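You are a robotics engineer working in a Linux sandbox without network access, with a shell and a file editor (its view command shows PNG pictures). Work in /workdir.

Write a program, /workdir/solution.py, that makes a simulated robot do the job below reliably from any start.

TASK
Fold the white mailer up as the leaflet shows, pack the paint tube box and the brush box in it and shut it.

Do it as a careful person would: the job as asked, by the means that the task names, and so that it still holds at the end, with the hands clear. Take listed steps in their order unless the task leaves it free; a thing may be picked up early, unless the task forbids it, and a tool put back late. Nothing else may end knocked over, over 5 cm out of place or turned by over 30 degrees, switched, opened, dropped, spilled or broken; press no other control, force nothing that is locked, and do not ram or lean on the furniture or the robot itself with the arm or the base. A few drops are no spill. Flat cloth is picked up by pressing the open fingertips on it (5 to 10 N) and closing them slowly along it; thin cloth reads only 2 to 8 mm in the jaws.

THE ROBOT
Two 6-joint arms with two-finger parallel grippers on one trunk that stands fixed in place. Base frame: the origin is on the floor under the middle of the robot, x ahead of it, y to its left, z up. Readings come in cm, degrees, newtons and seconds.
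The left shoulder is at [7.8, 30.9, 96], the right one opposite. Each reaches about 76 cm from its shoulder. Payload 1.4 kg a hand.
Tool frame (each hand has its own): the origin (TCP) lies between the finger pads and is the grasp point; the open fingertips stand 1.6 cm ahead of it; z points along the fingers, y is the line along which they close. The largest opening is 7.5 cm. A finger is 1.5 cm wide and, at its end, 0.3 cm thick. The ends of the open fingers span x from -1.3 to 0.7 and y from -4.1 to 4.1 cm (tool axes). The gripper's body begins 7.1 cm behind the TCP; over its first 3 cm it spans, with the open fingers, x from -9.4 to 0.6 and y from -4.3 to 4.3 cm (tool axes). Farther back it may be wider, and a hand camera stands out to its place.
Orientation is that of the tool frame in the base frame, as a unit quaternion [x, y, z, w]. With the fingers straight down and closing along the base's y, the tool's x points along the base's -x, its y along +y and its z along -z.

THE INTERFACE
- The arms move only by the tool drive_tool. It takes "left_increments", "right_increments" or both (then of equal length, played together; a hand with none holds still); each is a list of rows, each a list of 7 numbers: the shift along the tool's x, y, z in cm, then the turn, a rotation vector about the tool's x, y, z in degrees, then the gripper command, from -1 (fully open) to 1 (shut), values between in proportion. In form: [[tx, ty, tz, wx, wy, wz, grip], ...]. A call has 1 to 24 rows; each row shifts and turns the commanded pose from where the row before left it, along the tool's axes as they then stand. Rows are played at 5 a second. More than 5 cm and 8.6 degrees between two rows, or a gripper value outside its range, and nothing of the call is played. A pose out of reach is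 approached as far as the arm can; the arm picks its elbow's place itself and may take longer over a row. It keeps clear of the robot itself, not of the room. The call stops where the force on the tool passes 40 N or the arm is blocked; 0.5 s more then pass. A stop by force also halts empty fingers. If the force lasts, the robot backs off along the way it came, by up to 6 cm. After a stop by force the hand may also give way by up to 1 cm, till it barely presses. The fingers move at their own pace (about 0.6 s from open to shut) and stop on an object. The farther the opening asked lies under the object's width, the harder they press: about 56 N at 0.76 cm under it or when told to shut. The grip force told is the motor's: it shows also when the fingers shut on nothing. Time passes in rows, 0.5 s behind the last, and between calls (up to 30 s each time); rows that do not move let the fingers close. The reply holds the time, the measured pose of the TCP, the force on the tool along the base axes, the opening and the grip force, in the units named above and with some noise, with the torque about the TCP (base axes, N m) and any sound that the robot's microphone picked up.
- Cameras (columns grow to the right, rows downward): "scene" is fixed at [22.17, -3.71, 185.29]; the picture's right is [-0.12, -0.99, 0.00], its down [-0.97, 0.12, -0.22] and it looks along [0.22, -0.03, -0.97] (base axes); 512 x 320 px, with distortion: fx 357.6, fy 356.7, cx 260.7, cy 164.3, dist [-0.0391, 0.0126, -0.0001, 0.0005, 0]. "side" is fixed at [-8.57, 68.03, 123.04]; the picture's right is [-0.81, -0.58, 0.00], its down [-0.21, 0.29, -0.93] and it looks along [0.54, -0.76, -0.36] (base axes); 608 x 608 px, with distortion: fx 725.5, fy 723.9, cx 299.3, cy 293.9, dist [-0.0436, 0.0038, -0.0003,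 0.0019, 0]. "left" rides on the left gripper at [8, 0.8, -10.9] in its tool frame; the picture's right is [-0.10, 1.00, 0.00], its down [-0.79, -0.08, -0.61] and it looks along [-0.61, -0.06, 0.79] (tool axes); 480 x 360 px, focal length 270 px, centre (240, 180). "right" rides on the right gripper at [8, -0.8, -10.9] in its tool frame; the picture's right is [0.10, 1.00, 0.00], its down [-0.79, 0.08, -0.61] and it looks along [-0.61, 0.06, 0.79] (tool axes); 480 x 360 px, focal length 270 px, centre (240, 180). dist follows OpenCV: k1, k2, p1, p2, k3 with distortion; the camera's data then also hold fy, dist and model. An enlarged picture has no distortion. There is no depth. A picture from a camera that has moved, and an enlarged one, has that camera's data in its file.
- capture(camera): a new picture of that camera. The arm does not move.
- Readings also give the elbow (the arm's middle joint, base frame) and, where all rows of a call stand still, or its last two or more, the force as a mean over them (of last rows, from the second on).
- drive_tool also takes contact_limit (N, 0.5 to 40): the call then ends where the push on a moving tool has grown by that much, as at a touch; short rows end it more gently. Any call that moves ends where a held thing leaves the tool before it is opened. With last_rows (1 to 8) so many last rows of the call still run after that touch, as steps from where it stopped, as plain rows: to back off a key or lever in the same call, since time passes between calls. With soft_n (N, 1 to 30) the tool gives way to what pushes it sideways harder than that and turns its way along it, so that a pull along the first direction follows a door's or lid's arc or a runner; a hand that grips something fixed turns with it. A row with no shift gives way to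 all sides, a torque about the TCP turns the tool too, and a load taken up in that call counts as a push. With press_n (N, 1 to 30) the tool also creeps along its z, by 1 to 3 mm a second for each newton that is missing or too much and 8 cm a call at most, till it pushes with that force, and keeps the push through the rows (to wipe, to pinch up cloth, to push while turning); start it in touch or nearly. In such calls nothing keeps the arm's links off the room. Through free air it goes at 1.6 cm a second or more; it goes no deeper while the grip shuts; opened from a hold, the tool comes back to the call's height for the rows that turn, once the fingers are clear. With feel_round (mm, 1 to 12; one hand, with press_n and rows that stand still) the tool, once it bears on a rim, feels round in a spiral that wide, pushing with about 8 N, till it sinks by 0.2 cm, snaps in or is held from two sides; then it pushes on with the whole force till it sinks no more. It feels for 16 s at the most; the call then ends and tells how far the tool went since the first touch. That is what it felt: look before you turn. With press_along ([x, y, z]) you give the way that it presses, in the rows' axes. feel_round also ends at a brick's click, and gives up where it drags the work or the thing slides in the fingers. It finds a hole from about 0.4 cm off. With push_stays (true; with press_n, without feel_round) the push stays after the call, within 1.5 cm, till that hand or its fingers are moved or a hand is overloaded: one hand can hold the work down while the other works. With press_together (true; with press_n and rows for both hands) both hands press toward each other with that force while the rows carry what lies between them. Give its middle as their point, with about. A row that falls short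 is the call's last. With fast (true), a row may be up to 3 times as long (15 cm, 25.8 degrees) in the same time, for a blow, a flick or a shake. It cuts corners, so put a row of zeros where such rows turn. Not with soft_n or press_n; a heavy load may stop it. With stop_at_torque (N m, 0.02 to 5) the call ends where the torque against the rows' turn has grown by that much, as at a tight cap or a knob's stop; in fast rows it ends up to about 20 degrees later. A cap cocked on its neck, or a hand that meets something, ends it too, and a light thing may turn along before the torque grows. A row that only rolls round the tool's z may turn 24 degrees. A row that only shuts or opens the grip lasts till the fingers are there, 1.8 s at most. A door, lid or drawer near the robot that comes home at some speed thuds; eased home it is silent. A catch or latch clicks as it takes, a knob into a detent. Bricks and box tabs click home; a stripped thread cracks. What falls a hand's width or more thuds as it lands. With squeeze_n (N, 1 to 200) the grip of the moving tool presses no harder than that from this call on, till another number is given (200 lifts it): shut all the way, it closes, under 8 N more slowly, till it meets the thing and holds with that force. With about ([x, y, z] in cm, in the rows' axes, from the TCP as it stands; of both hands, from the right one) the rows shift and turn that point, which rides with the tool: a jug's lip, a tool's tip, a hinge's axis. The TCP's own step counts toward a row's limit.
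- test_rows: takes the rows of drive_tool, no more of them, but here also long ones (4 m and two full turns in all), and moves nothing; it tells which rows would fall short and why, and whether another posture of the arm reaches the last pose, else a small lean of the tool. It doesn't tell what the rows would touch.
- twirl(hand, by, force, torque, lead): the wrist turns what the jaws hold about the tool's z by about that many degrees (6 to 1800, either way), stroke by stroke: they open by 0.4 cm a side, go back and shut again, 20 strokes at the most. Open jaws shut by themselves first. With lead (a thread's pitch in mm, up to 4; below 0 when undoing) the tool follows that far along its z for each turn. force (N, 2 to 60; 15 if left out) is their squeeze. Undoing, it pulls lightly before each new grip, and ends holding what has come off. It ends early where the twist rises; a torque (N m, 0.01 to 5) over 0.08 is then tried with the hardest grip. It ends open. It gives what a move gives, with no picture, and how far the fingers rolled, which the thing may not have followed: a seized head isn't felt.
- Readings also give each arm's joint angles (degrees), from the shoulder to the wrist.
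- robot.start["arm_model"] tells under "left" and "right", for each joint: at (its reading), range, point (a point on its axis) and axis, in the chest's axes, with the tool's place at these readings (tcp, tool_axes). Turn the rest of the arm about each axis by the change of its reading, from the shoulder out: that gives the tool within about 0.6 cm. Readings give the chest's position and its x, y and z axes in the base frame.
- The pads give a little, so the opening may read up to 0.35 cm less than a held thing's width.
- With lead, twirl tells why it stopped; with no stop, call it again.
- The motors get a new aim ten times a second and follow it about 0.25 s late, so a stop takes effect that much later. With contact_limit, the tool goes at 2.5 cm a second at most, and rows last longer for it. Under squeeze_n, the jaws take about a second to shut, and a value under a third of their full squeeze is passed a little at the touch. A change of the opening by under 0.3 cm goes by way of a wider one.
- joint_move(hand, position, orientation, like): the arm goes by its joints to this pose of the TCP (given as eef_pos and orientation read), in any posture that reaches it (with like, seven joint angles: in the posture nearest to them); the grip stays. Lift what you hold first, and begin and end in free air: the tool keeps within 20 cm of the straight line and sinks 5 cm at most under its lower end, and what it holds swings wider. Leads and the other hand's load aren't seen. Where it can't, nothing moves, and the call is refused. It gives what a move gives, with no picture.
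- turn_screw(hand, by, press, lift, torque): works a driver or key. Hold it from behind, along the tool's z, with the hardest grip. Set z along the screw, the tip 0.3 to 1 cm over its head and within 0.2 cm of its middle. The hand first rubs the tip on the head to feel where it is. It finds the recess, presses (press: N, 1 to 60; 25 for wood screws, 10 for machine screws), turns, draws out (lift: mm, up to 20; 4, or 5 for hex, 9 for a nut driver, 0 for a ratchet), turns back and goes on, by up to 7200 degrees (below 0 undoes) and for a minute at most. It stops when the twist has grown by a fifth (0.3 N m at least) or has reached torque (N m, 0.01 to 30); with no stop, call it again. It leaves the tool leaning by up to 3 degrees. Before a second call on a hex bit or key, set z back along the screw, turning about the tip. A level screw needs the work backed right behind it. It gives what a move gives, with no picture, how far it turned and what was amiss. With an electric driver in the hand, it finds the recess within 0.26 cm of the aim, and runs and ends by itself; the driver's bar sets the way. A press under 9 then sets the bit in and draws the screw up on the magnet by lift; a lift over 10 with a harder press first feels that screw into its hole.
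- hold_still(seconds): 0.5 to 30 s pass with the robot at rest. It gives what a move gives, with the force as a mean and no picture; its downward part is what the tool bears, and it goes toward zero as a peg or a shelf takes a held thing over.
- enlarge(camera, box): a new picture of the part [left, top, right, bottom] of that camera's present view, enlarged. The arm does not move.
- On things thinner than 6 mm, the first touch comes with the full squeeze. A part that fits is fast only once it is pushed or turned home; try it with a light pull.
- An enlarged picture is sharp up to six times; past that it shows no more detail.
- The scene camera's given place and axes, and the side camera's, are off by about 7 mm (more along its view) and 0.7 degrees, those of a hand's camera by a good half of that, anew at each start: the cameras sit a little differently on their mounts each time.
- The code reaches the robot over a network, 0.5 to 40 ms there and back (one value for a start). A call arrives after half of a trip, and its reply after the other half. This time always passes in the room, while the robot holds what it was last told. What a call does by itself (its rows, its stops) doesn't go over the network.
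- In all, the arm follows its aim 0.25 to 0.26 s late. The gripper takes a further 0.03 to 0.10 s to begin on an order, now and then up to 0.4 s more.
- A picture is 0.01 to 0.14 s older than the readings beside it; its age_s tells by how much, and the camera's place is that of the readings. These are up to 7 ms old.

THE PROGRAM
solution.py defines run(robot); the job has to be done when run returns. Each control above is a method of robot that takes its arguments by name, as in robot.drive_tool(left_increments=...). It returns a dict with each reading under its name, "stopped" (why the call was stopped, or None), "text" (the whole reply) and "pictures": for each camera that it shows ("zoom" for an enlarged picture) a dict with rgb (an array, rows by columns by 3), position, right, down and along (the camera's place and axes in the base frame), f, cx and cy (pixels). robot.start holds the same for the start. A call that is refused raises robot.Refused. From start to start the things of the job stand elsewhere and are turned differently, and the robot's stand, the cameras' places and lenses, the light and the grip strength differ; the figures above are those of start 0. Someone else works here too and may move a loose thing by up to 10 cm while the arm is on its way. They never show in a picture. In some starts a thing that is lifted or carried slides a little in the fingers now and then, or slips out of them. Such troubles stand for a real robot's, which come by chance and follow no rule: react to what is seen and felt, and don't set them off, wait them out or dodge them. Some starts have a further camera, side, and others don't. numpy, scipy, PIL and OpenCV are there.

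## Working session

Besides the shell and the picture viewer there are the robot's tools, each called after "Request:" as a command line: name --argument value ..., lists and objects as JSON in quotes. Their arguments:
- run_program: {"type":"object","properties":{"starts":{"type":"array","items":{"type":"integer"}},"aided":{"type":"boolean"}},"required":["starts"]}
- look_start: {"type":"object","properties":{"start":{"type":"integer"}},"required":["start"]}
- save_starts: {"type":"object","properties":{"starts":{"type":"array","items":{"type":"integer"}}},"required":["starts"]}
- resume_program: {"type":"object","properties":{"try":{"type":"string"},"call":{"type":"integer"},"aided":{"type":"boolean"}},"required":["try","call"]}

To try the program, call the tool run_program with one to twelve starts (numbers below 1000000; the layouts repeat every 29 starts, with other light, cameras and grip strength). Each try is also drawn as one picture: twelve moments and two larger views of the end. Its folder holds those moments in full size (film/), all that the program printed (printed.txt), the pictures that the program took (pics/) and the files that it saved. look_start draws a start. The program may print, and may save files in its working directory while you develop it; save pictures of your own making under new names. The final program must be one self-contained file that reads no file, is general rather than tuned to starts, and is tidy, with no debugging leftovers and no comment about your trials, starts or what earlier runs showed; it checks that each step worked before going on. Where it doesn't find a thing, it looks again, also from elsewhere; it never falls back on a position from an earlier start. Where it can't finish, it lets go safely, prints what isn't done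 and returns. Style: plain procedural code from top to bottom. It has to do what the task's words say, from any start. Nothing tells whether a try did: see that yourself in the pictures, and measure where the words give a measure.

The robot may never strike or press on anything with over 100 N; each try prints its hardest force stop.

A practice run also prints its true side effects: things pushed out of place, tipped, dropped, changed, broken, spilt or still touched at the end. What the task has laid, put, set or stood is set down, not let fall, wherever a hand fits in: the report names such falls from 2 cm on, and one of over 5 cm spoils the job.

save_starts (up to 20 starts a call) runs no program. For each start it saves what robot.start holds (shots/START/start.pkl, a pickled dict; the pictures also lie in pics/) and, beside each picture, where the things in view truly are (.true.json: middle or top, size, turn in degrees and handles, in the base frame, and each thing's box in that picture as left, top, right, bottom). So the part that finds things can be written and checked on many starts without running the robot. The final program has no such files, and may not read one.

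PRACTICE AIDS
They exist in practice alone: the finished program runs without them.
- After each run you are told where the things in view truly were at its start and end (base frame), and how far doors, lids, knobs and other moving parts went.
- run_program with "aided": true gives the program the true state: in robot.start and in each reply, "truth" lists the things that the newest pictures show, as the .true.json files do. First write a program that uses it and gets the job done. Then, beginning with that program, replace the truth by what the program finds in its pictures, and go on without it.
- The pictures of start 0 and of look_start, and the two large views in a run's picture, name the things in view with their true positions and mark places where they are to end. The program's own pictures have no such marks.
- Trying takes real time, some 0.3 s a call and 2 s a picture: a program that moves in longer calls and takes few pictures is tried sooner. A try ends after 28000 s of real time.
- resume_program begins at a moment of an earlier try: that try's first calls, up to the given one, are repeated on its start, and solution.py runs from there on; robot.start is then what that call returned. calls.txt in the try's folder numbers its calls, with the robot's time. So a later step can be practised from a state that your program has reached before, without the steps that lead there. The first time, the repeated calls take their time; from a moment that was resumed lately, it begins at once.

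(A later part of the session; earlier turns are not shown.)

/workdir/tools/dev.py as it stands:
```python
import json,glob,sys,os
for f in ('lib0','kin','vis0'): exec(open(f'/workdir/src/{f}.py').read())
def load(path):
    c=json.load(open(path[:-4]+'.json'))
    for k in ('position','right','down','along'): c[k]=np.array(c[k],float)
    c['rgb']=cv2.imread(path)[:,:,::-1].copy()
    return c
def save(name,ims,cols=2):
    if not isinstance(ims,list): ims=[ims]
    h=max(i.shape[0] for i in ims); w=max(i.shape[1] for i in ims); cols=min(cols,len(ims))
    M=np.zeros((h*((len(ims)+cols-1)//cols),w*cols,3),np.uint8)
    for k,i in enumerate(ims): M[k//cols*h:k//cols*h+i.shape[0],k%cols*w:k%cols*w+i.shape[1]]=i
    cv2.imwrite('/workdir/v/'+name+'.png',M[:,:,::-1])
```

```bash
cd /workdir; ls; ls src tools runs | head -150; wc -l src/*.py
```

```text
__pycache__
b.sh
c.sh
l.sh
mk.py
p.sh
pics
runs
shots
solution.py
src
start0
tools
v
runs:
001_start0
003_start0
004_start0
005_start0
006_start0
007_start0
008_start0
009_start0
010_start0
010_start5
011_start0
012_start0
013_start0
014_start0
015_start0
016_start0
017_start0
018_start0
019_start0
020_start0
021_start0
022_start0
023_start0
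024_start0
025_start0
026_start0
027_start0
028_start0
029_start0
030_start0
031_start0
032_start0
033_start0
034_start0
035_start0
036_start0
037_start0
038_start0
039_start0
040_start0
041_start0
042_start0
043_start0
044_start0
044_start29
045_start0
045_start29
046_start0
046_start29
047_start0
047_start11
047_start13
047_start2
047_start7
047_start9
048_start0
049_start0
049_start11
049_start13
049_start2
049_start7
050_start0
050_start11
050_start13
050_start15
050_start2
050_start4
050_start7
051_start0
052_start0
052_start11
052_start13
052_start2
052_start4
052_start5
052_start7
053_start7
054_start0
054_start11
054_start2
054_start7
055_start0
055_start11
055_start15
055_start2
055_start4
055_start7
056_start0
056_start11
056_start15
056_start2
056_start4
056_start7
057_start0
057_start11
057_start15
057_start2
057_start4
057_start7
058_start0
058_start11
058_start15
058_start2
058_start4
058_start7
059_start0
059_start11
059_start15
059_start2
059_start4
059_start7
060_start0
060_start11
060_start2
060_start3
060_start7
060_start9

src:
aid.py
dev.py
e1.py
e2.py
e3.py
e4.py
e5.py
kin.py
lib0.py
lib1.py
s1.py
s2.py
s3.py
s4.py
s5.py
s6.py
s7.py
s8.py
s8_060.py
vis0.py
x1.py
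x2.py

tools:
an1.py
an2.py
c1.py
c2.py
c3.py
c4.py
    47 src/aid.py
    22 src/dev.py
    27 src/e1.py
    23 src/e2.py
    17 src/e3.py
    28 src/e4.py
    18 src/e5.py
    23 src/kin.py
   105 src/lib0.py
   173 src/lib1.py
    73 src/s1.py
   155 src/s2.py
   199 src/s3.py
   246 src/s4.py
   281 src/s5.py
   307 src/s6.py
   317 src/s7.py
   312 src/s8.py
   312 src/s8_060.py
   124 src/vis0.py
     3 src/x1.py
    11 src/x2.py
  2823 total
```

```bash
cd /workdir; cat src/lib1.py
```

```text
import time, pickle, re
import numpy as np, cv2
from scipy.spatial.transform import Rotation as Rot
np.set_printoptions(precision=1,suppress=True,linewidth=200)
S={}
HANDS=('left','right'); L_,R_=HANDS
SIDE={'left':1,'right':-1}
TIP=np.array([0.0,0,1.45])
LAG_UP=np.array([.29,.58,.52,.42,.38,.42]); LAG_DOWN=np.array([.29,.95,.55,.42,.4,.38])
def unit(v):
    v=np.asarray(v,float); return v/np.linalg.norm(v)
def rot(v): return Rot.from_rotvec(np.asarray(v,float),degrees=True).as_matrix()
def rvec(R): return Rot.from_matrix(R).as_rotvec(degrees=True)
def frame(z,x=None,y=None):
    z=unit(z)
    if y is None: y=np.cross(z,x)
    x=unit(np.cross(y,z)); return np.stack([x,np.cross(z,x),z],1)
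def ori(az,tilt,xaz):
    a,b=np.radians([az,xaz])
    return rot(np.array([np.sin(a),-np.cos(a),0])*tilt)@frame([0,0,-1],x=[np.cos(b),np.sin(b),0])
def read(h):
    r=S['last']; return np.array(r[h+'_eef_pos'],float),Rot.from_quat(r[h+'_orientation']).as_matrix()
def true_pose(h,q,cal=None):
    cal=S[h]['cal'] if cal is None else cal
    p,R=fk(h,q+cal[:6]); R=R@rot(cal[9:12]); return p+cal[6:9]+R@TIP,R
def joints_for(h,tip,R):
    cal=S[h]['cal']; q,m=ik(h,tip-R@TIP-cal[6:9],R@rot(-cal[9:12])); q=q-cal[:6]
    return q,min(m,(q-LIM[:,0]).min(),(LIM[:,1]-q).min())
def now(h): return true_pose(h,ik(h,*read(h))[0])
def tob(p,R=None):
    o,Rb=S['box']; return Rb.T@(p-o) if R is None else (Rb.T@(p-o),Rb.T@R)
def tipb(h): return tob(now(h)[0])
def rebase(h):
    H=S[h]; H['cmd']=read(h); H['aim']=now(h); H['q']=ik(h,*read(h))[0]; H['lead']=np.zeros(6); H['F']=np.zeros(3)
def begin(robot):
    S['robot']=robot; S['last']=robot.start; S['n']=0
    for h in HANDS:
        S[h]={'cal':np.zeros(12),'shots':[],'g':1-2*robot.start[h+'_finger_gap']/7.5 if .3<robot.start[h+'_finger_gap']<7.3 else (-1. if robot.start[h+'_finger_gap']>7 else 1.)}; rebase(h)
def gap(x): return float(np.clip(1-2*x/7.5,-1,1))
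def B(tip,R=None,g=None,F=None):
    o,Rb=S['box']; return (None if tip is None else o+Rb@np.array(tip,float),None if R is None else Rb@R,g,None if F is None else Rb@np.array(F,float))
KP=np.array([80,80,80,10,10,10.])
def jac(h,q):
    p,R=fk(h,q); J=[]
    for d in np.eye(6)*.01:
        p2,R2=fk(h,q+d); J.append((p2+R2@TIP-p-R@TIP)/np.radians(.01)/100)
    return np.array(J)
def go(left=None,right=None,step=2.5,turn=6.0,n=1,hold=0,ff=1.0,**kw):
    T={h:(t if isinstance(t,list) else [t]) for h,t in (('left',left),('right',right)) if t is not None}
    K=max(len(t) for t in T.values()); way={h:[] for h in T}; cur={h:(*S[h]['aim'],S[h]['g'],S[h]['F']) for h in T}
    for k in range(K):
        N=n; nxt={}
        for h,t in T.items():
            t=t[min(k,len(t)-1)]; t=tuple(t)+(None,)*(4-len(t))
            nxt[h]=[a if b is None else b for a,b in zip(cur[h],t)]
            N=max(N,int(np.ceil(np.linalg.norm(nxt[h][0]-cur[h][0])/step+np.linalg.norm(nxt[h][3]-cur[h][3])/3-1e-6)),int(np.ceil(np.linalg.norm(rvec(cur[h][1].T@nxt[h][1]))/turn-1e-6)))
        for h in T:
            p,R,g,F=cur[h]; w=rvec(R.T@nxt[h][1])
            way[h]+=[(p+(nxt[h][0]-p)*f,R@rot(w*f),nxt[h][2],F+(nxt[h][3]-F)*f) for f in np.arange(1,N+1)/N]
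        cur=nxt
    poses={}
    for h in T:
        H=S[h]; poses[h]=[(*H['cmd'],H['g'])]; worst=99
        q=ik(h,*read(h))[0]; H['lead']=np.clip(H['lead']+H['q']-q,-LAG_DOWN,LAG_UP); H['q']=q
        for tip,R,g,F in way[h]+[way[h][-1]]*hold:
            q,m=joints_for(h,tip,R); d=q-H['q']; worst=min(worst,m)
            H['lead']=np.clip(H['lead']+d*6,-LAG_DOWN*ff,LAG_UP*ff); H['q']=q
            poses[h].append((*fk(h,q+H['lead']+(np.degrees(jac(h,q)@F/KP) if F.any() else 0)),g))
        if worst<1: print('MARGIN',h,worst,q)
        if worst<-25 and not S.get('dry'): raise RuntimeError('out of reach')
        H['cmd']=poses[h][-1][:2]; H['aim']=(tip,R); H['g']=g; H['F']=F
    start={h:P[0][:2] for h,P in poses.items()}; at=1; heard=''; count=len(poses[h]); stops=0
    while at<count:
        rows={h:[] for h in poses}; index=[]
        for i in range(at,count):
            d={h:(start[h][1].T@(P[i][0]-start[h][0]),rvec(start[h][1].T@P[i][1])) for h,P in poses.items()}
            N=1+int(max(max(np.linalg.norm(t)/4.9,np.linalg.norm(w)/8.5) for t,w in d.values()))
            if stops and not index: N=min(24,4*N)
            if len(index)+N>24: break
            for h,(t,w) in d.items(): rows[h]+=[[*map(float,rot(-w*k/N)@t/N),*map(float,w/N),float(poses[h][i][2])] for k in range(N)]; start[h]=poses[h][i][:2]
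            index+=[i]*N
        r=S['last']=S['robot'].drive_tool(**{h+'_increments':rows[h] for h in rows},**kw); S['n']+=1; at=index[-1]+1; heard+=r['text']
        odd=[l for l in r['text'].split('\n') if not l.startswith(('clock','left_','right_','chest','truth','left joints allow','right joints allow','stops so far'))]
        if odd: print(S['n'],'TEXT' if 'click' not in odd[0] else '',[o[:110] for o in odd])
        if r['stopped']:
            stops+=1; show('STOP'); print('STOP cmd',[np.linalg.norm(start[h][0]-read(h)[0]) for h in start]); look('stop',*HANDS)
            if stops>1:
                for h in HANDS: rebase(h)
                break
            at=index[int(re.search(r'row (\d+)',r['stopped'])[1])-1]; start={h:read(h) for h in HANDS}
            for h in HANDS: poses.setdefault(h,[(*S[h]['cmd'],S[h]['g'])]*count)
        elif 'out of reach' in r['text']:
            for h in T:
                try: S['last']=S['robot'].joint_move(hand=h,position=list(r[h+'_eef_pos']),orientation=list(r[h+'_orientation'])); S['n']+=1; rebase(h); S[h]['cmd']=(np.array(r[h+'_eef_pos']),Rot.from_quat(r[h+'_orientation']).as_matrix())
                except S['robot'].Refused as e: print('TEXT',e); rebase(h)
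            break
    if not S.get('dry'): trace(S['n'],*['%s %s e%s F%s g%.2f'%(h[0],tipb(h),S['box'][1].T@(now(h)[0]-S[h]['aim'][0]),(S['box'][1].T@r[h+'_wrist_force']).round().astype(int),r[h+'_finger_gap']) for h in HANDS])
    return heard
def servo(h,skip=(0,0,0),tol=.3,times=3,limit=5):
    k=S['box'][1]@np.array(skip,float); extra=np.zeros(3)
    for _ in range(times):
        e=S[h]['aim'][0]-now(h)[0]; e-=k*(k@e)
        if np.linalg.norm(e)<tol or S.get('dry'): break
        J=jac(h,S[h]['q']); d=np.linalg.solve(100*J.T@(J/KP[:,None])+.12*np.eye(3),.75*e)
        d=(extra+d)*min(1,limit/np.linalg.norm(extra+d))-extra; extra=extra+d; go(**{h:(None,None,None,S[h]['F']+d)},n=2)
    return S['box'][1].T@extra
def show(tag,hs=HANDS):
    r=S['last']
    for h in hs:
        print(S['n'],tag,h[0],'tip',tipb(h),'err',S['box'][1].T@(now(h)[0]-S[h]['aim'][0]),'F',(S['box'][1].T@r[h+'_wrist_force']).round().astype(int),'g',r[h+'_finger_gap'])
def cap(c):
    S['n']+=1; r=S['robot'].capture(camera=c); S['tr']=r.get('truth',[]); return r['pictures'][c]
SHORT={'right ':'R','left ':'L','front ear':'fe','back ear':'be','outer wall':'out','inner wall':'in','wall top':'top',' wall':'','lid wing':'wing'}
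def truth(tag,T=None):
    T=S['tr'] if T is None else T; s=' '.join(f"{t['name'][13:]}={t['now']:.0f}" for t in sorted(T,key=lambda t:t['name']) if 'now' in t and abs(t['now'])>=2.5)
    for a,b in SHORT.items(): s=s.replace(a,b)
    print(S['n'],tag,s,*['@%s %s %s y%d t%d'%(*t['centre'],t['yaw']+90,t['tilt']) for t in T if t['name']=='white mailer'])
def look(tag,*cams):
    T={}
    for c in cams or ('right',):
        cap(c); T.update({t['name']:t for t in S['tr']})
    S['tr']=list(T.values()); truth(tag)
def thing(name):
    t=[t for t in S['tr'] if t['name']==name]
    if not t: cap('scene'); t=[t for t in S['tr'] if t['name']==name]
    return t[0]
def true_box():
    if S.get("dry"): return
    t=thing('white mailer'); S['box']=(np.array([*t['centre'][:2],74]),rot([0,0,t['yaw']+90]))
def proj(c,P):
    d=np.asarray(P,float)-c['position']
    z=d@c['along']; x=d@c['right']/z; y=d@c['down']/z
    if c.get('dist') is not None:
        k1,k2,p1,p2,k3=c['dist']; r=x*x+y*y; g=1+k1*r+k2*r*r+k3*r**3
        x,y=x*g+2*p1*x*y+p2*(r+2*x*x), y*g+p1*(r+2*y*y)+2*p2*x*y
    return np.stack([c['f']*x+c['cx'],c.get('fy',c['f'])*y+c['cy']],-1)
def zoom(cam,P,rad):
    c=S.setdefault('cam_'+cam,None) or cap(cam); S['cam_'+cam]=c
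    q=proj(c,P); w=rad*c['f']/((np.array(P)-c['position'])@c['along']); H,W=c['rgb'].shape[:2]
    wx=w*W/H
    b=[int(max(0,q[0]-wx)),int(max(0,q[1]-w)),int(min(W,q[0]+wx)),int(min(H,q[1]+w))]
    S['n']+=1; r=S['robot'].enlarge(camera=cam,box=b); S['tr']=r.get('truth',[])
    return r['pictures']['zoom']
def shot(h):
    c=cap(h); c['read']=read(h); c['q']=ik(h,*read(h))[0]; c['hand']=h; return c
def seat(c):
    h=c['hand']; p,R=c['read']; tip,Rt=true_pose(h,c['q']); d=dict(c,tip=tip,R=Rt)
    d['position']=tip+Rt@(R.T@(c['position']-p)+S[h]['mount']-TIP)
    for k in ('right','down','along'): d[k]=Rt@R.T@c[k]
    return d
def calib(c,ang={},names=None):
    o,Rb=S['box']; h=c['hand']; c=seat(c); tip,R=c['tip'],c['R']; H=S[h]
    x,cc,q,m=fit_cam(cam_in(c,o,Rb),ang,tob(tip),names)
    H['shots'].append((c['q'],tip+Rb@x[:3],rot(Rb@x[3:])@R))
    def res(cal):
        e=[cal/([1.5]*6+[1.]*3+[.5]*3)]
        for qq,p,R in H['shots']:
            p2,R2=true_pose(h,qq,cal); e+=[(p2-p)/.1,rvec(R2@R.T)/.25]
        return np.concatenate(e)
    H['cal']=least_squares(res,H['cal']).x; H['aim']=true_pose(h,H['q'])
    print('calib',h,x,q[:2])
BULK=np.array([[9,0,-12],[.6,4.3,-8],[.6,-4.3,-8],[-9.4,4.3,-8],[-9.4,-4.3,-8],[-4.45,0,-13],[-4.45,0,-17]])
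def room(h,tip,R):
    q,m=joints_for(h,tip,R); P=tip+(BULK-TIP)@R.T
    return min(m/3,(np.hypot(np.maximum(P[:,0]-13,0),np.maximum(np.abs(P[:,2]-90.5)-1.5,0))-[2,0,0,0,0,3.5,3.5]).min())
def easy(h,t):
    tip,R=t[:2]; e=unit([*(tip[:2]-[6,30*SIDE[h]]),0]); best=None
    for a in sorted(range(-30,46,3),key=abs):
        Q=rot(np.cross(e,[0,0,1])*a)@R; m=room(h,tip,Q)
        if best is None or m>best[0]: best=(m,Q)
        if m>2.5: break
    return (tip,best[1],*t[2:])
Z3=np.zeros(3)
```

```bash
cd /workdir; cat src/vis0.py; cat src/aid.py; cat src/dev.py; cat mk.py
```

```text
from scipy.optimize import least_squares
def mirror(P): return [(u,-v) for u,v in P[::-1]]
def both(P): return P+mirror(P)
EAR=[(4.75,8.0),(4.75,11.55),(5.15,11.95),(7.5,11.95),(8.95,9.45),(9.02,8.0)]
PANELS={'floor':(None,None,None,both([(-4.4,8.3),(4.4,8.3)])),
 'front':('floor',(-4.4,0),(0,1),both([(-8.2,0.2),(-8.5,0.8),(-9.27,1.08),(-9.27,8.0),(-4.4,8.0)])),
 'back':('floor',(4.4,0),(0,-1),both([(4.4,8.0),(9.3,8.0)])),
 'lid':('back',(9.3,0),(0,-1),both([(9.3,7.27),(17.8,7.27)])),
 'tuck':('lid',(17.8,0),(0,-1),both([(17.8,6.73),(19.9,6.73),(20.7,6.6),(21.4,6.1),(21.9,5.4),(22.05,4.6)]))}
for _s,_n in ((1,'L'),(-1,'R')):
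    _f=(lambda P:P) if _s>0 else mirror
    PANELS['fear'+_n]=('front',(0,8.0*_s),(_s,0),_f([(-u,v) for u,v in EAR[::-1]]))
    PANELS['bear'+_n]=('back',(0,8.0*_s),(_s,0),_f(EAR))
    PANELS['outer'+_n]=('floor',(0,8.3*_s),(_s,0),_f([(-4.4,8.3),(-4.53,9.0),(-4.53,13.25),(4.53,13.25),(4.53,9.0),(4.4,8.3)]))
    PANELS['top'+_n]=('outer'+_n,(0,13.25*_s),(_s,0),_f([(-4.12,13.25),(-4.1,13.9),(4.1,13.9),(4.12,13.25)]))
    PANELS['inner'+_n]=('top'+_n,(0,13.9*_s),(_s,0),_f([(-4.1,13.9),(-3.8,18.55),(-1.1,18.55),(-0.85,18.85),(0.85,18.85),(1.1,18.55),(3.8,18.55),(4.1,13.9)]))
    PANELS['wing'+_n]=('lid',(0,7.27*_s),(_s,0),_f([(9.55,7.27),(9.62,7.75),(9.95,8.5),(10.5,9.25),(11.2,9.95),(12.1,10.6),(13.1,11.2),(15.7,11.2),(17.05,7.27)]))
SLOTS=[[(-1.08,7.88),(-1.08,7.42),(1.08,7.42),(1.08,7.88)]]
SLOTS.append(mirror(SLOTS[0]))
def place(ang):
    T={'floor':(np.eye(3),np.array([0,0,.15]))}
    for k,(par,pt,ax,_) in PANELS.items():
        if par:
            R,t=T[par]; Q=rot(np.array([*ax,0.])*ang.get(k,0)); c=np.array([*pt,0.])
            T[k]=(R@Q,t+R@(c-Q@c))
    return T
def inside(P,q):
    P=np.array(P); a=P[:,None]; b=np.roll(P,-1,0)[:,None]
    cr=(a[...,1]>q[:,1])!=(b[...,1]>q[:,1])
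    x=a[...,0]+(q[:,1]-a[...,1])*(b[...,0]-a[...,0])/np.where(cr,b[...,1]-a[...,1],1)
    return (cr&(q[:,0]<x)).sum(0)%2==1
def samples(step=0.35):
    out={}
    for k,(par,_,_,P) in PANELS.items():
        rows=[]
        for Q in [P]+(SLOTS if par is None else []):
            Q=np.array(Q,float)
            for a,b in zip(Q,np.roll(Q,-1,0)):
                L=np.linalg.norm(b-a); d=(b-a)/L; n=max(1,int(L/step))
                for t in (np.arange(n)+.5)/n:
                    if L>1.2 and min(t,1-t)*L<.2: continue
                    rows.append([*(a+t*(b-a)),-d[1],d[0]])
        rows=np.array(rows); free=np.ones(len(rows),bool)
        for k2 in PANELS:
            if k2!=k and (PANELS[k2][0]==k or par==k2): free&=~inside(PANELS[k2][3],rows[:,:2]+.05*rows[:,2:])
        out[k]=rows[free]
    return out
EDGES=samples()
def seen_edges(ang,eye,names=None):
    T=place(ang); P=[];N=[];K=[];F=[]
    for k in names or PANELS:
        R,t=T[k]; e=EDGES[k]
        if not len(e): continue
        face=.15*np.sign((R.T@(eye-t))[2])
        f=np.c_[e[:,:2],np.full(len(e),face)]; p=f@R.T+t; ok=np.ones(len(e),bool)
        for k2 in PANELS:
            if k2==k: continue
            R2,t2=T[k2]; a=R2.T@(eye-t2); b=(p-t2)@R2
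            for w in (-.14,.14):
                s=(w-a[2])/(b[:,2]-a[2]+1e-9)
                ok&=~((s>0)&(s<.995)&inside(PANELS[k2][3],(a+s[:,None]*(b-a))[:,:2]))
        P.append(p[ok]);N.append(np.c_[e[ok,2:],np.zeros(ok.sum())]@R.T);K+=[k]*ok.sum();F.append(f[ok])
    return np.vstack(P),np.vstack(N),np.array(K),np.vstack(F)
def grab(im,q):
    return cv2.remap(im,(q[...,0]-.5).astype(np.float32),(q[...,1]-.5).astype(np.float32),cv2.INTER_LINEAR,borderMode=cv2.BORDER_CONSTANT,borderValue=np.nan)
def cam_in(c,o,Rb):
    d=dict(c); d['position']=Rb.T@(c['position']-o)
    for k in ('right','down','along'): d[k]=Rb.T@c[k]
    return d
def nudged(c,x,piv):
    Q=rot(x[3:6]); d=dict(c); d['position']=piv+Q@(c['position']-piv)+x[:3]
    for k in ('right','down','along'): d[k]=Q@c[k]
    return d
def fit_cam(c,ang,piv,names=None,ranges=(30,20,12,8,5,3,3),prior=(1,1,1,4,4,4),x0=None):
    im=c['rgb'].astype(np.float32); g=cv2.GaussianBlur(im[...,0]*.6+im[...,2]*.4,(0,0),.7)
    white=np.percentile(g,97)
    x=np.zeros(6) if x0 is None else np.array(x0,float)
    for r in ranges:
        cc=nudged(c,x,piv); P,N,K,_=seen_edges(ang,cc['position'],names)
        ok=(P-cc['position'])@cc['along']>2; P,N=P[ok],N[ok]
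        q=proj(cc,P); t=proj(cc,P+.05*np.cross(N,[0,0,1])+1e-4)-q; n=proj(cc,P+.05*N)-q
        n=np.c_[-t[:,1],t[:,0]]*np.sign(-t[:,1]*n[:,0]+t[:,0]*n[:,1])[:,None]; n/=np.linalg.norm(n,axis=1)[:,None]
        s=np.arange(-r-2,r+2.01,.5); pr=grab(g,q[:,None]+s[None,:,None]*n[:,None])
        d=np.nan_to_num(pr[:,:-4]-pr[:,4:]); d*=np.nan_to_num(pr[:,:-4])>.6*white
        d=np.minimum(d,1e3)*(1-.5*np.abs(s[2:-2])/r)
        j=d.argmax(1).clip(1,d.shape[1]-2); i=np.arange(len(j)); best=d[i,j]
        off=s[2:-2][j]+.25*(d[i,j-1]-d[i,j+1])/(d[i,j-1]+d[i,j+1]-2*best-1e-6)
        ok=(best>.08*white)&(np.abs(off)<r)&(np.nan_to_num(pr[i,np.minimum(j+9,len(s)-1)])>.33*white)|(best>.1*white)&(r<6)&(np.abs(off)<r)&(np.nan_to_num(pr[:,-1])>.3*white)
        P,n,m=P[ok],n[ok],(q+off[:,None]*n)[ok]
        sc=max(.5,r/6)
        def res(x):
            e=((proj(nudged(c,x,piv),P)-m)*n).sum(1)/sc
            return np.r_[e/np.sqrt(1+np.abs(e))*.5,x/np.array(prior)]
        x=least_squares(res,x,max_nfev=15).x
    e=((proj(nudged(c,x,piv),P)-m)*n).sum(1)
    return x,nudged(c,x,piv),(len(e),float(np.mean(np.abs(e)<1)),float(np.median(np.abs(e)))),m
def draw(c,ang,up=2,pts=None):
    im=cv2.resize(c['rgb'],None,fx=up,fy=up,interpolation=cv2.INTER_CUBIC)
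    P=seen_edges(ang,c['position'])[0]; P=P[(P-c['position'])@c['along']>2]
    for q in proj(c,P): cv2.circle(im,(int(q[0]*up),int(q[1]*up)),1,(255,0,0),-1)
    if pts is not None:
        for q in pts: cv2.circle(im,(int(q[0]*up),int(q[1]*up)),1,(0,0,255),-1)
    return im
def apexes(c,p,R):
    g=c['rgb'][...,1].astype(np.float32); out=[]
    for y in (-3.85,3.85):
        q=proj(c,p+R@[.6,y,1.3]); x0,y0=int(q[0])-30,int(q[1])-30
        w=cv2.resize(g[y0:y0+70,x0:x0+60],None,fx=5,fy=5,interpolation=cv2.INTER_CUBIC)
        th=(np.percentile(w[-60:],20)+np.percentile(w[:100],25))/2
        for it in range(3):
            n,lab=cv2.connectedComponents((w<th).astype(np.uint8))
            k=np.bincount(lab[-1],minlength=n); k[0]=0; r,cc=np.nonzero(lab==k.argmax())
            top=r.min(); col=cc[r<top+8].mean()
            if top<25 or k.max()==0: return None
            th=(np.percentile(w[top-25:top+10,max(0,int(col)-25):int(col)+25],35)+np.median(w[r[r<top+40],cc[r<top+40]]))/2
        out.append([x0+(col+.5)/5,y0+top/5])
    return np.array(out)
APEX=np.array([.6,3.86,1.3])
def mount(c,p,R):
    m=apexes(c,p,R)
    if m is None: return None
    P=p+(APEX*[[1,-1,1],[1,1,1]])@R.T
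    s=least_squares(lambda x:(proj(c,P-R@x)-m).ravel(),np.zeros(3))
    return s.x,np.abs(s.fun).max()
NAMES={'front wall':'front','back wall':'back','lid':'lid','tuck flap':'tuck'}
for _n,_w in (('L','left'),('R','right')):
    NAMES.update({_w+' '+a:b+_n for a,b in (('front ear','fear'),('back ear','bear'),('outer wall','outer'),('wall top','top'),('inner wall','inner'),('lid wing','wing'))})
def packed(c): return dict(c,rgb=cv2.imencode('.png',c['rgb'])[1])
def gather(cams,centre,rad=17):
    C={};T={}
    for c in cams:
        if c=='scene': S['cam_scene']=S['robot'].start['pictures']['scene'] if 'cam_scene' not in S else S['cam_scene']; C[c]=zoom('scene',centre,rad)
        else: C[c]=shot(c)
        T.update({t['name']:t for t in S['tr']})
    S['tr']=list(T.values()); return C
def dump(tag,C,**k):
    pickle.dump(dict(k,tag=tag,C={n:packed(c) for n,c in C.items()},truth=S['tr'],box=S['box'],ang=dict(S['ang']),hands={h:dict(cal=S[h]['cal'],mount=S[h].get('mount'),q=ik(h,*read(h))[0],gap=S['last'][h+'_finger_gap']) for h in HANDS}),open('d%03d_%s.pkl'%(S['n'],tag),'wb'))
def measure(tag,*free,**ang):
    S['ang'].update(ang)
    if S.get('dry'): return
    C=gather((*HANDS,'scene'),S['box'][0]+S['box'][1]@[3,0,3]); T={t['name']:t for t in S['tr']}
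    dump(tag,C,free=free); truth(tag); true_box()
    for t in S['tr']:
        if NAMES.get(t['name'][13:]) in free: S['ang'][NAMES[t['name'][13:]]]=t['now']
    T={NAMES.get(t['name'][13:]):t for t in S['tr']}
    if 'lid' in free and 'lid' not in T and {'wingL','wingR'}&set(T):
        fit=lambda x:np.concatenate([on(k,13.6,8.9*s,lid=x[0],**{k:T[k]['now']})-tob(np.array(T[k]['centre'])) for k,s in (('wingL',1),('wingR',-1)) if k in T])
        S['ang']['lid']=least_squares(fit,[20.]).x[0]; print('lid from wings',S['ang']['lid'])
    if S.get('holder'): retake(S['holder'])
def find_item(h,tag):
    name=ITEMS[h][0]
    if S.get('dry'): t=thing(name); return S['item'].setdefault(h,(np.array(t['centre'][:2]),(t['yaw']+90)%180-90,True))
    if tag=='first': S['tr']=S['robot'].start['truth']
    else:
        C=gather((h,),None); S['n']+=1
        r=S['robot'].capture(camera='scene') if tag=='lost' else None
        if r: C['scene']=r['pictures']['scene']; S['tr']+=r['truth']
        dump('item_'+tag,C,hand=h,prior=S['item'][h]); S['n']-=not r
    t=thing(name); S['item'][h]=(np.array(t['centre'][:2]),(t['yaw']+90)%180-90,t['tilt']>45); return S['item'][h]
def start():
    S['tr']=S['robot'].start['truth']; true_box(); S['ang']={}; S['item']={}; C={h:[] for h in HANDS}; o=S['box'][0]; S['home']=o.copy(); S['s']=1 if o[1]>2 else -1
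    go(**{h:(np.array([np.clip(now(h)[0][0],26,34),22.*s,97]),ori(0,0,180),-1) for h,s in SIDE.items()},step=4,turn=8)
    for k,(tip,a) in enumerate((([0,11.5,9],(90,15,130)),([0,12,6.5],(70,28,80)),([0,14,7],(90,40,150)))):
        go(**{h:easy(h,(B(np.array(tip)*[1,s,1])[0],ori(-a[0]*s,a[1],a[2]*s),-1)) for h,s in SIDE.items()},step=3.5,turn=8)
        if k==0 and not S.get('dry'): dump('start',gather(('scene',),o+S['box'][1]@[6,0,0],24),scene=packed(S['robot'].start['pictures']['scene']))
        for h in HANDS: C[h].append(shot(h))
    if S.get('dry'): return
    dump('calib',{h+str(k):c for h in HANDS for k,c in enumerate(C[h])})
    for h in HANDS:
        c=C[h][0]; m=mount(dict(c,rgb=np.max([c['rgb'] for c in C[h]],0)),*c['read']); print('mount',h,m); S[h]['mount']=m[0]
        for c in C[h]: calib(c)
import builtins
def log(*a,**k): builtins.print(*a,**k,file=open('log.txt','a'))
def trace(*a): builtins.print(*a,file=open('trace.txt','a'))
def print(*a,**k):
    log(*a,**k); trace('#',*a)
    if (S.get('loud') or any(isinstance(x,str) and x in ('TEXT','MARGIN') for x in a)) and S.setdefault('said',0)<7: S['said']+=1; builtins.print(' '.join(map(str,a))[:90])
def checkpoint(name):
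    keep={k:v for k,v in S.items() if k not in ('robot','last','tr') and not k.startswith('cam_')}
    pickle.dump(keep,open('ck_%s.pkl'%name,'wb')); log('== %s at call %d, t=%.0f'%(name,S['n'],S['last']['clock']))
def run(robot):
    begin(robot); todo=STAGES
    if RESUME:
        import base64
        S.update(pickle.loads(base64.b64decode(RESUME[1]))); S['tr']=robot.start.get('truth',[])
        todo=STAGES[[f.__name__ for f in STAGES].index(RESUME[0])+1:]
    for f in todo:
        if f.__name__==LOUD: S['loud']=True
        try: f()
        except Exception as e:
            import traceback; log(traceback.format_exc()); builtins.print('FAILED',f.__name__,repr(e)); return
        checkpoint(f.__name__)
        if f.__name__==UNTIL: break
# usage: mk.py STAGEFILE [from=RUN:stage] [until=stage]
import sys,glob,base64,pickle,py_compile
a=dict(x.split('=') for x in sys.argv[2:]); src=''.join(open(f'/workdir/src/{n}.py').read()+'\n' for n in ('lib1','kin','vis0',*sys.argv[1].split(','),'dev'))
res=None
if 'from' in a:
    run,st=a['from'].split(':'); d=sorted(glob.glob(f'/workdir/runs/{run}*'))[0]; raw=open(f'{d}/ck_{st}.pkl','rb').read()
    res=(st,base64.b64encode(raw).decode()); print('resume',d.split('/')[-1],'call',pickle.loads(raw)['n'])
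open('/workdir/solution.py','w').write(src+f'RESUME={res!r}\nUNTIL={a.get("until")!r}\nLOUD={a.get("loud","start")!r}\n'); py_compile.compile('/workdir/solution.py')
```

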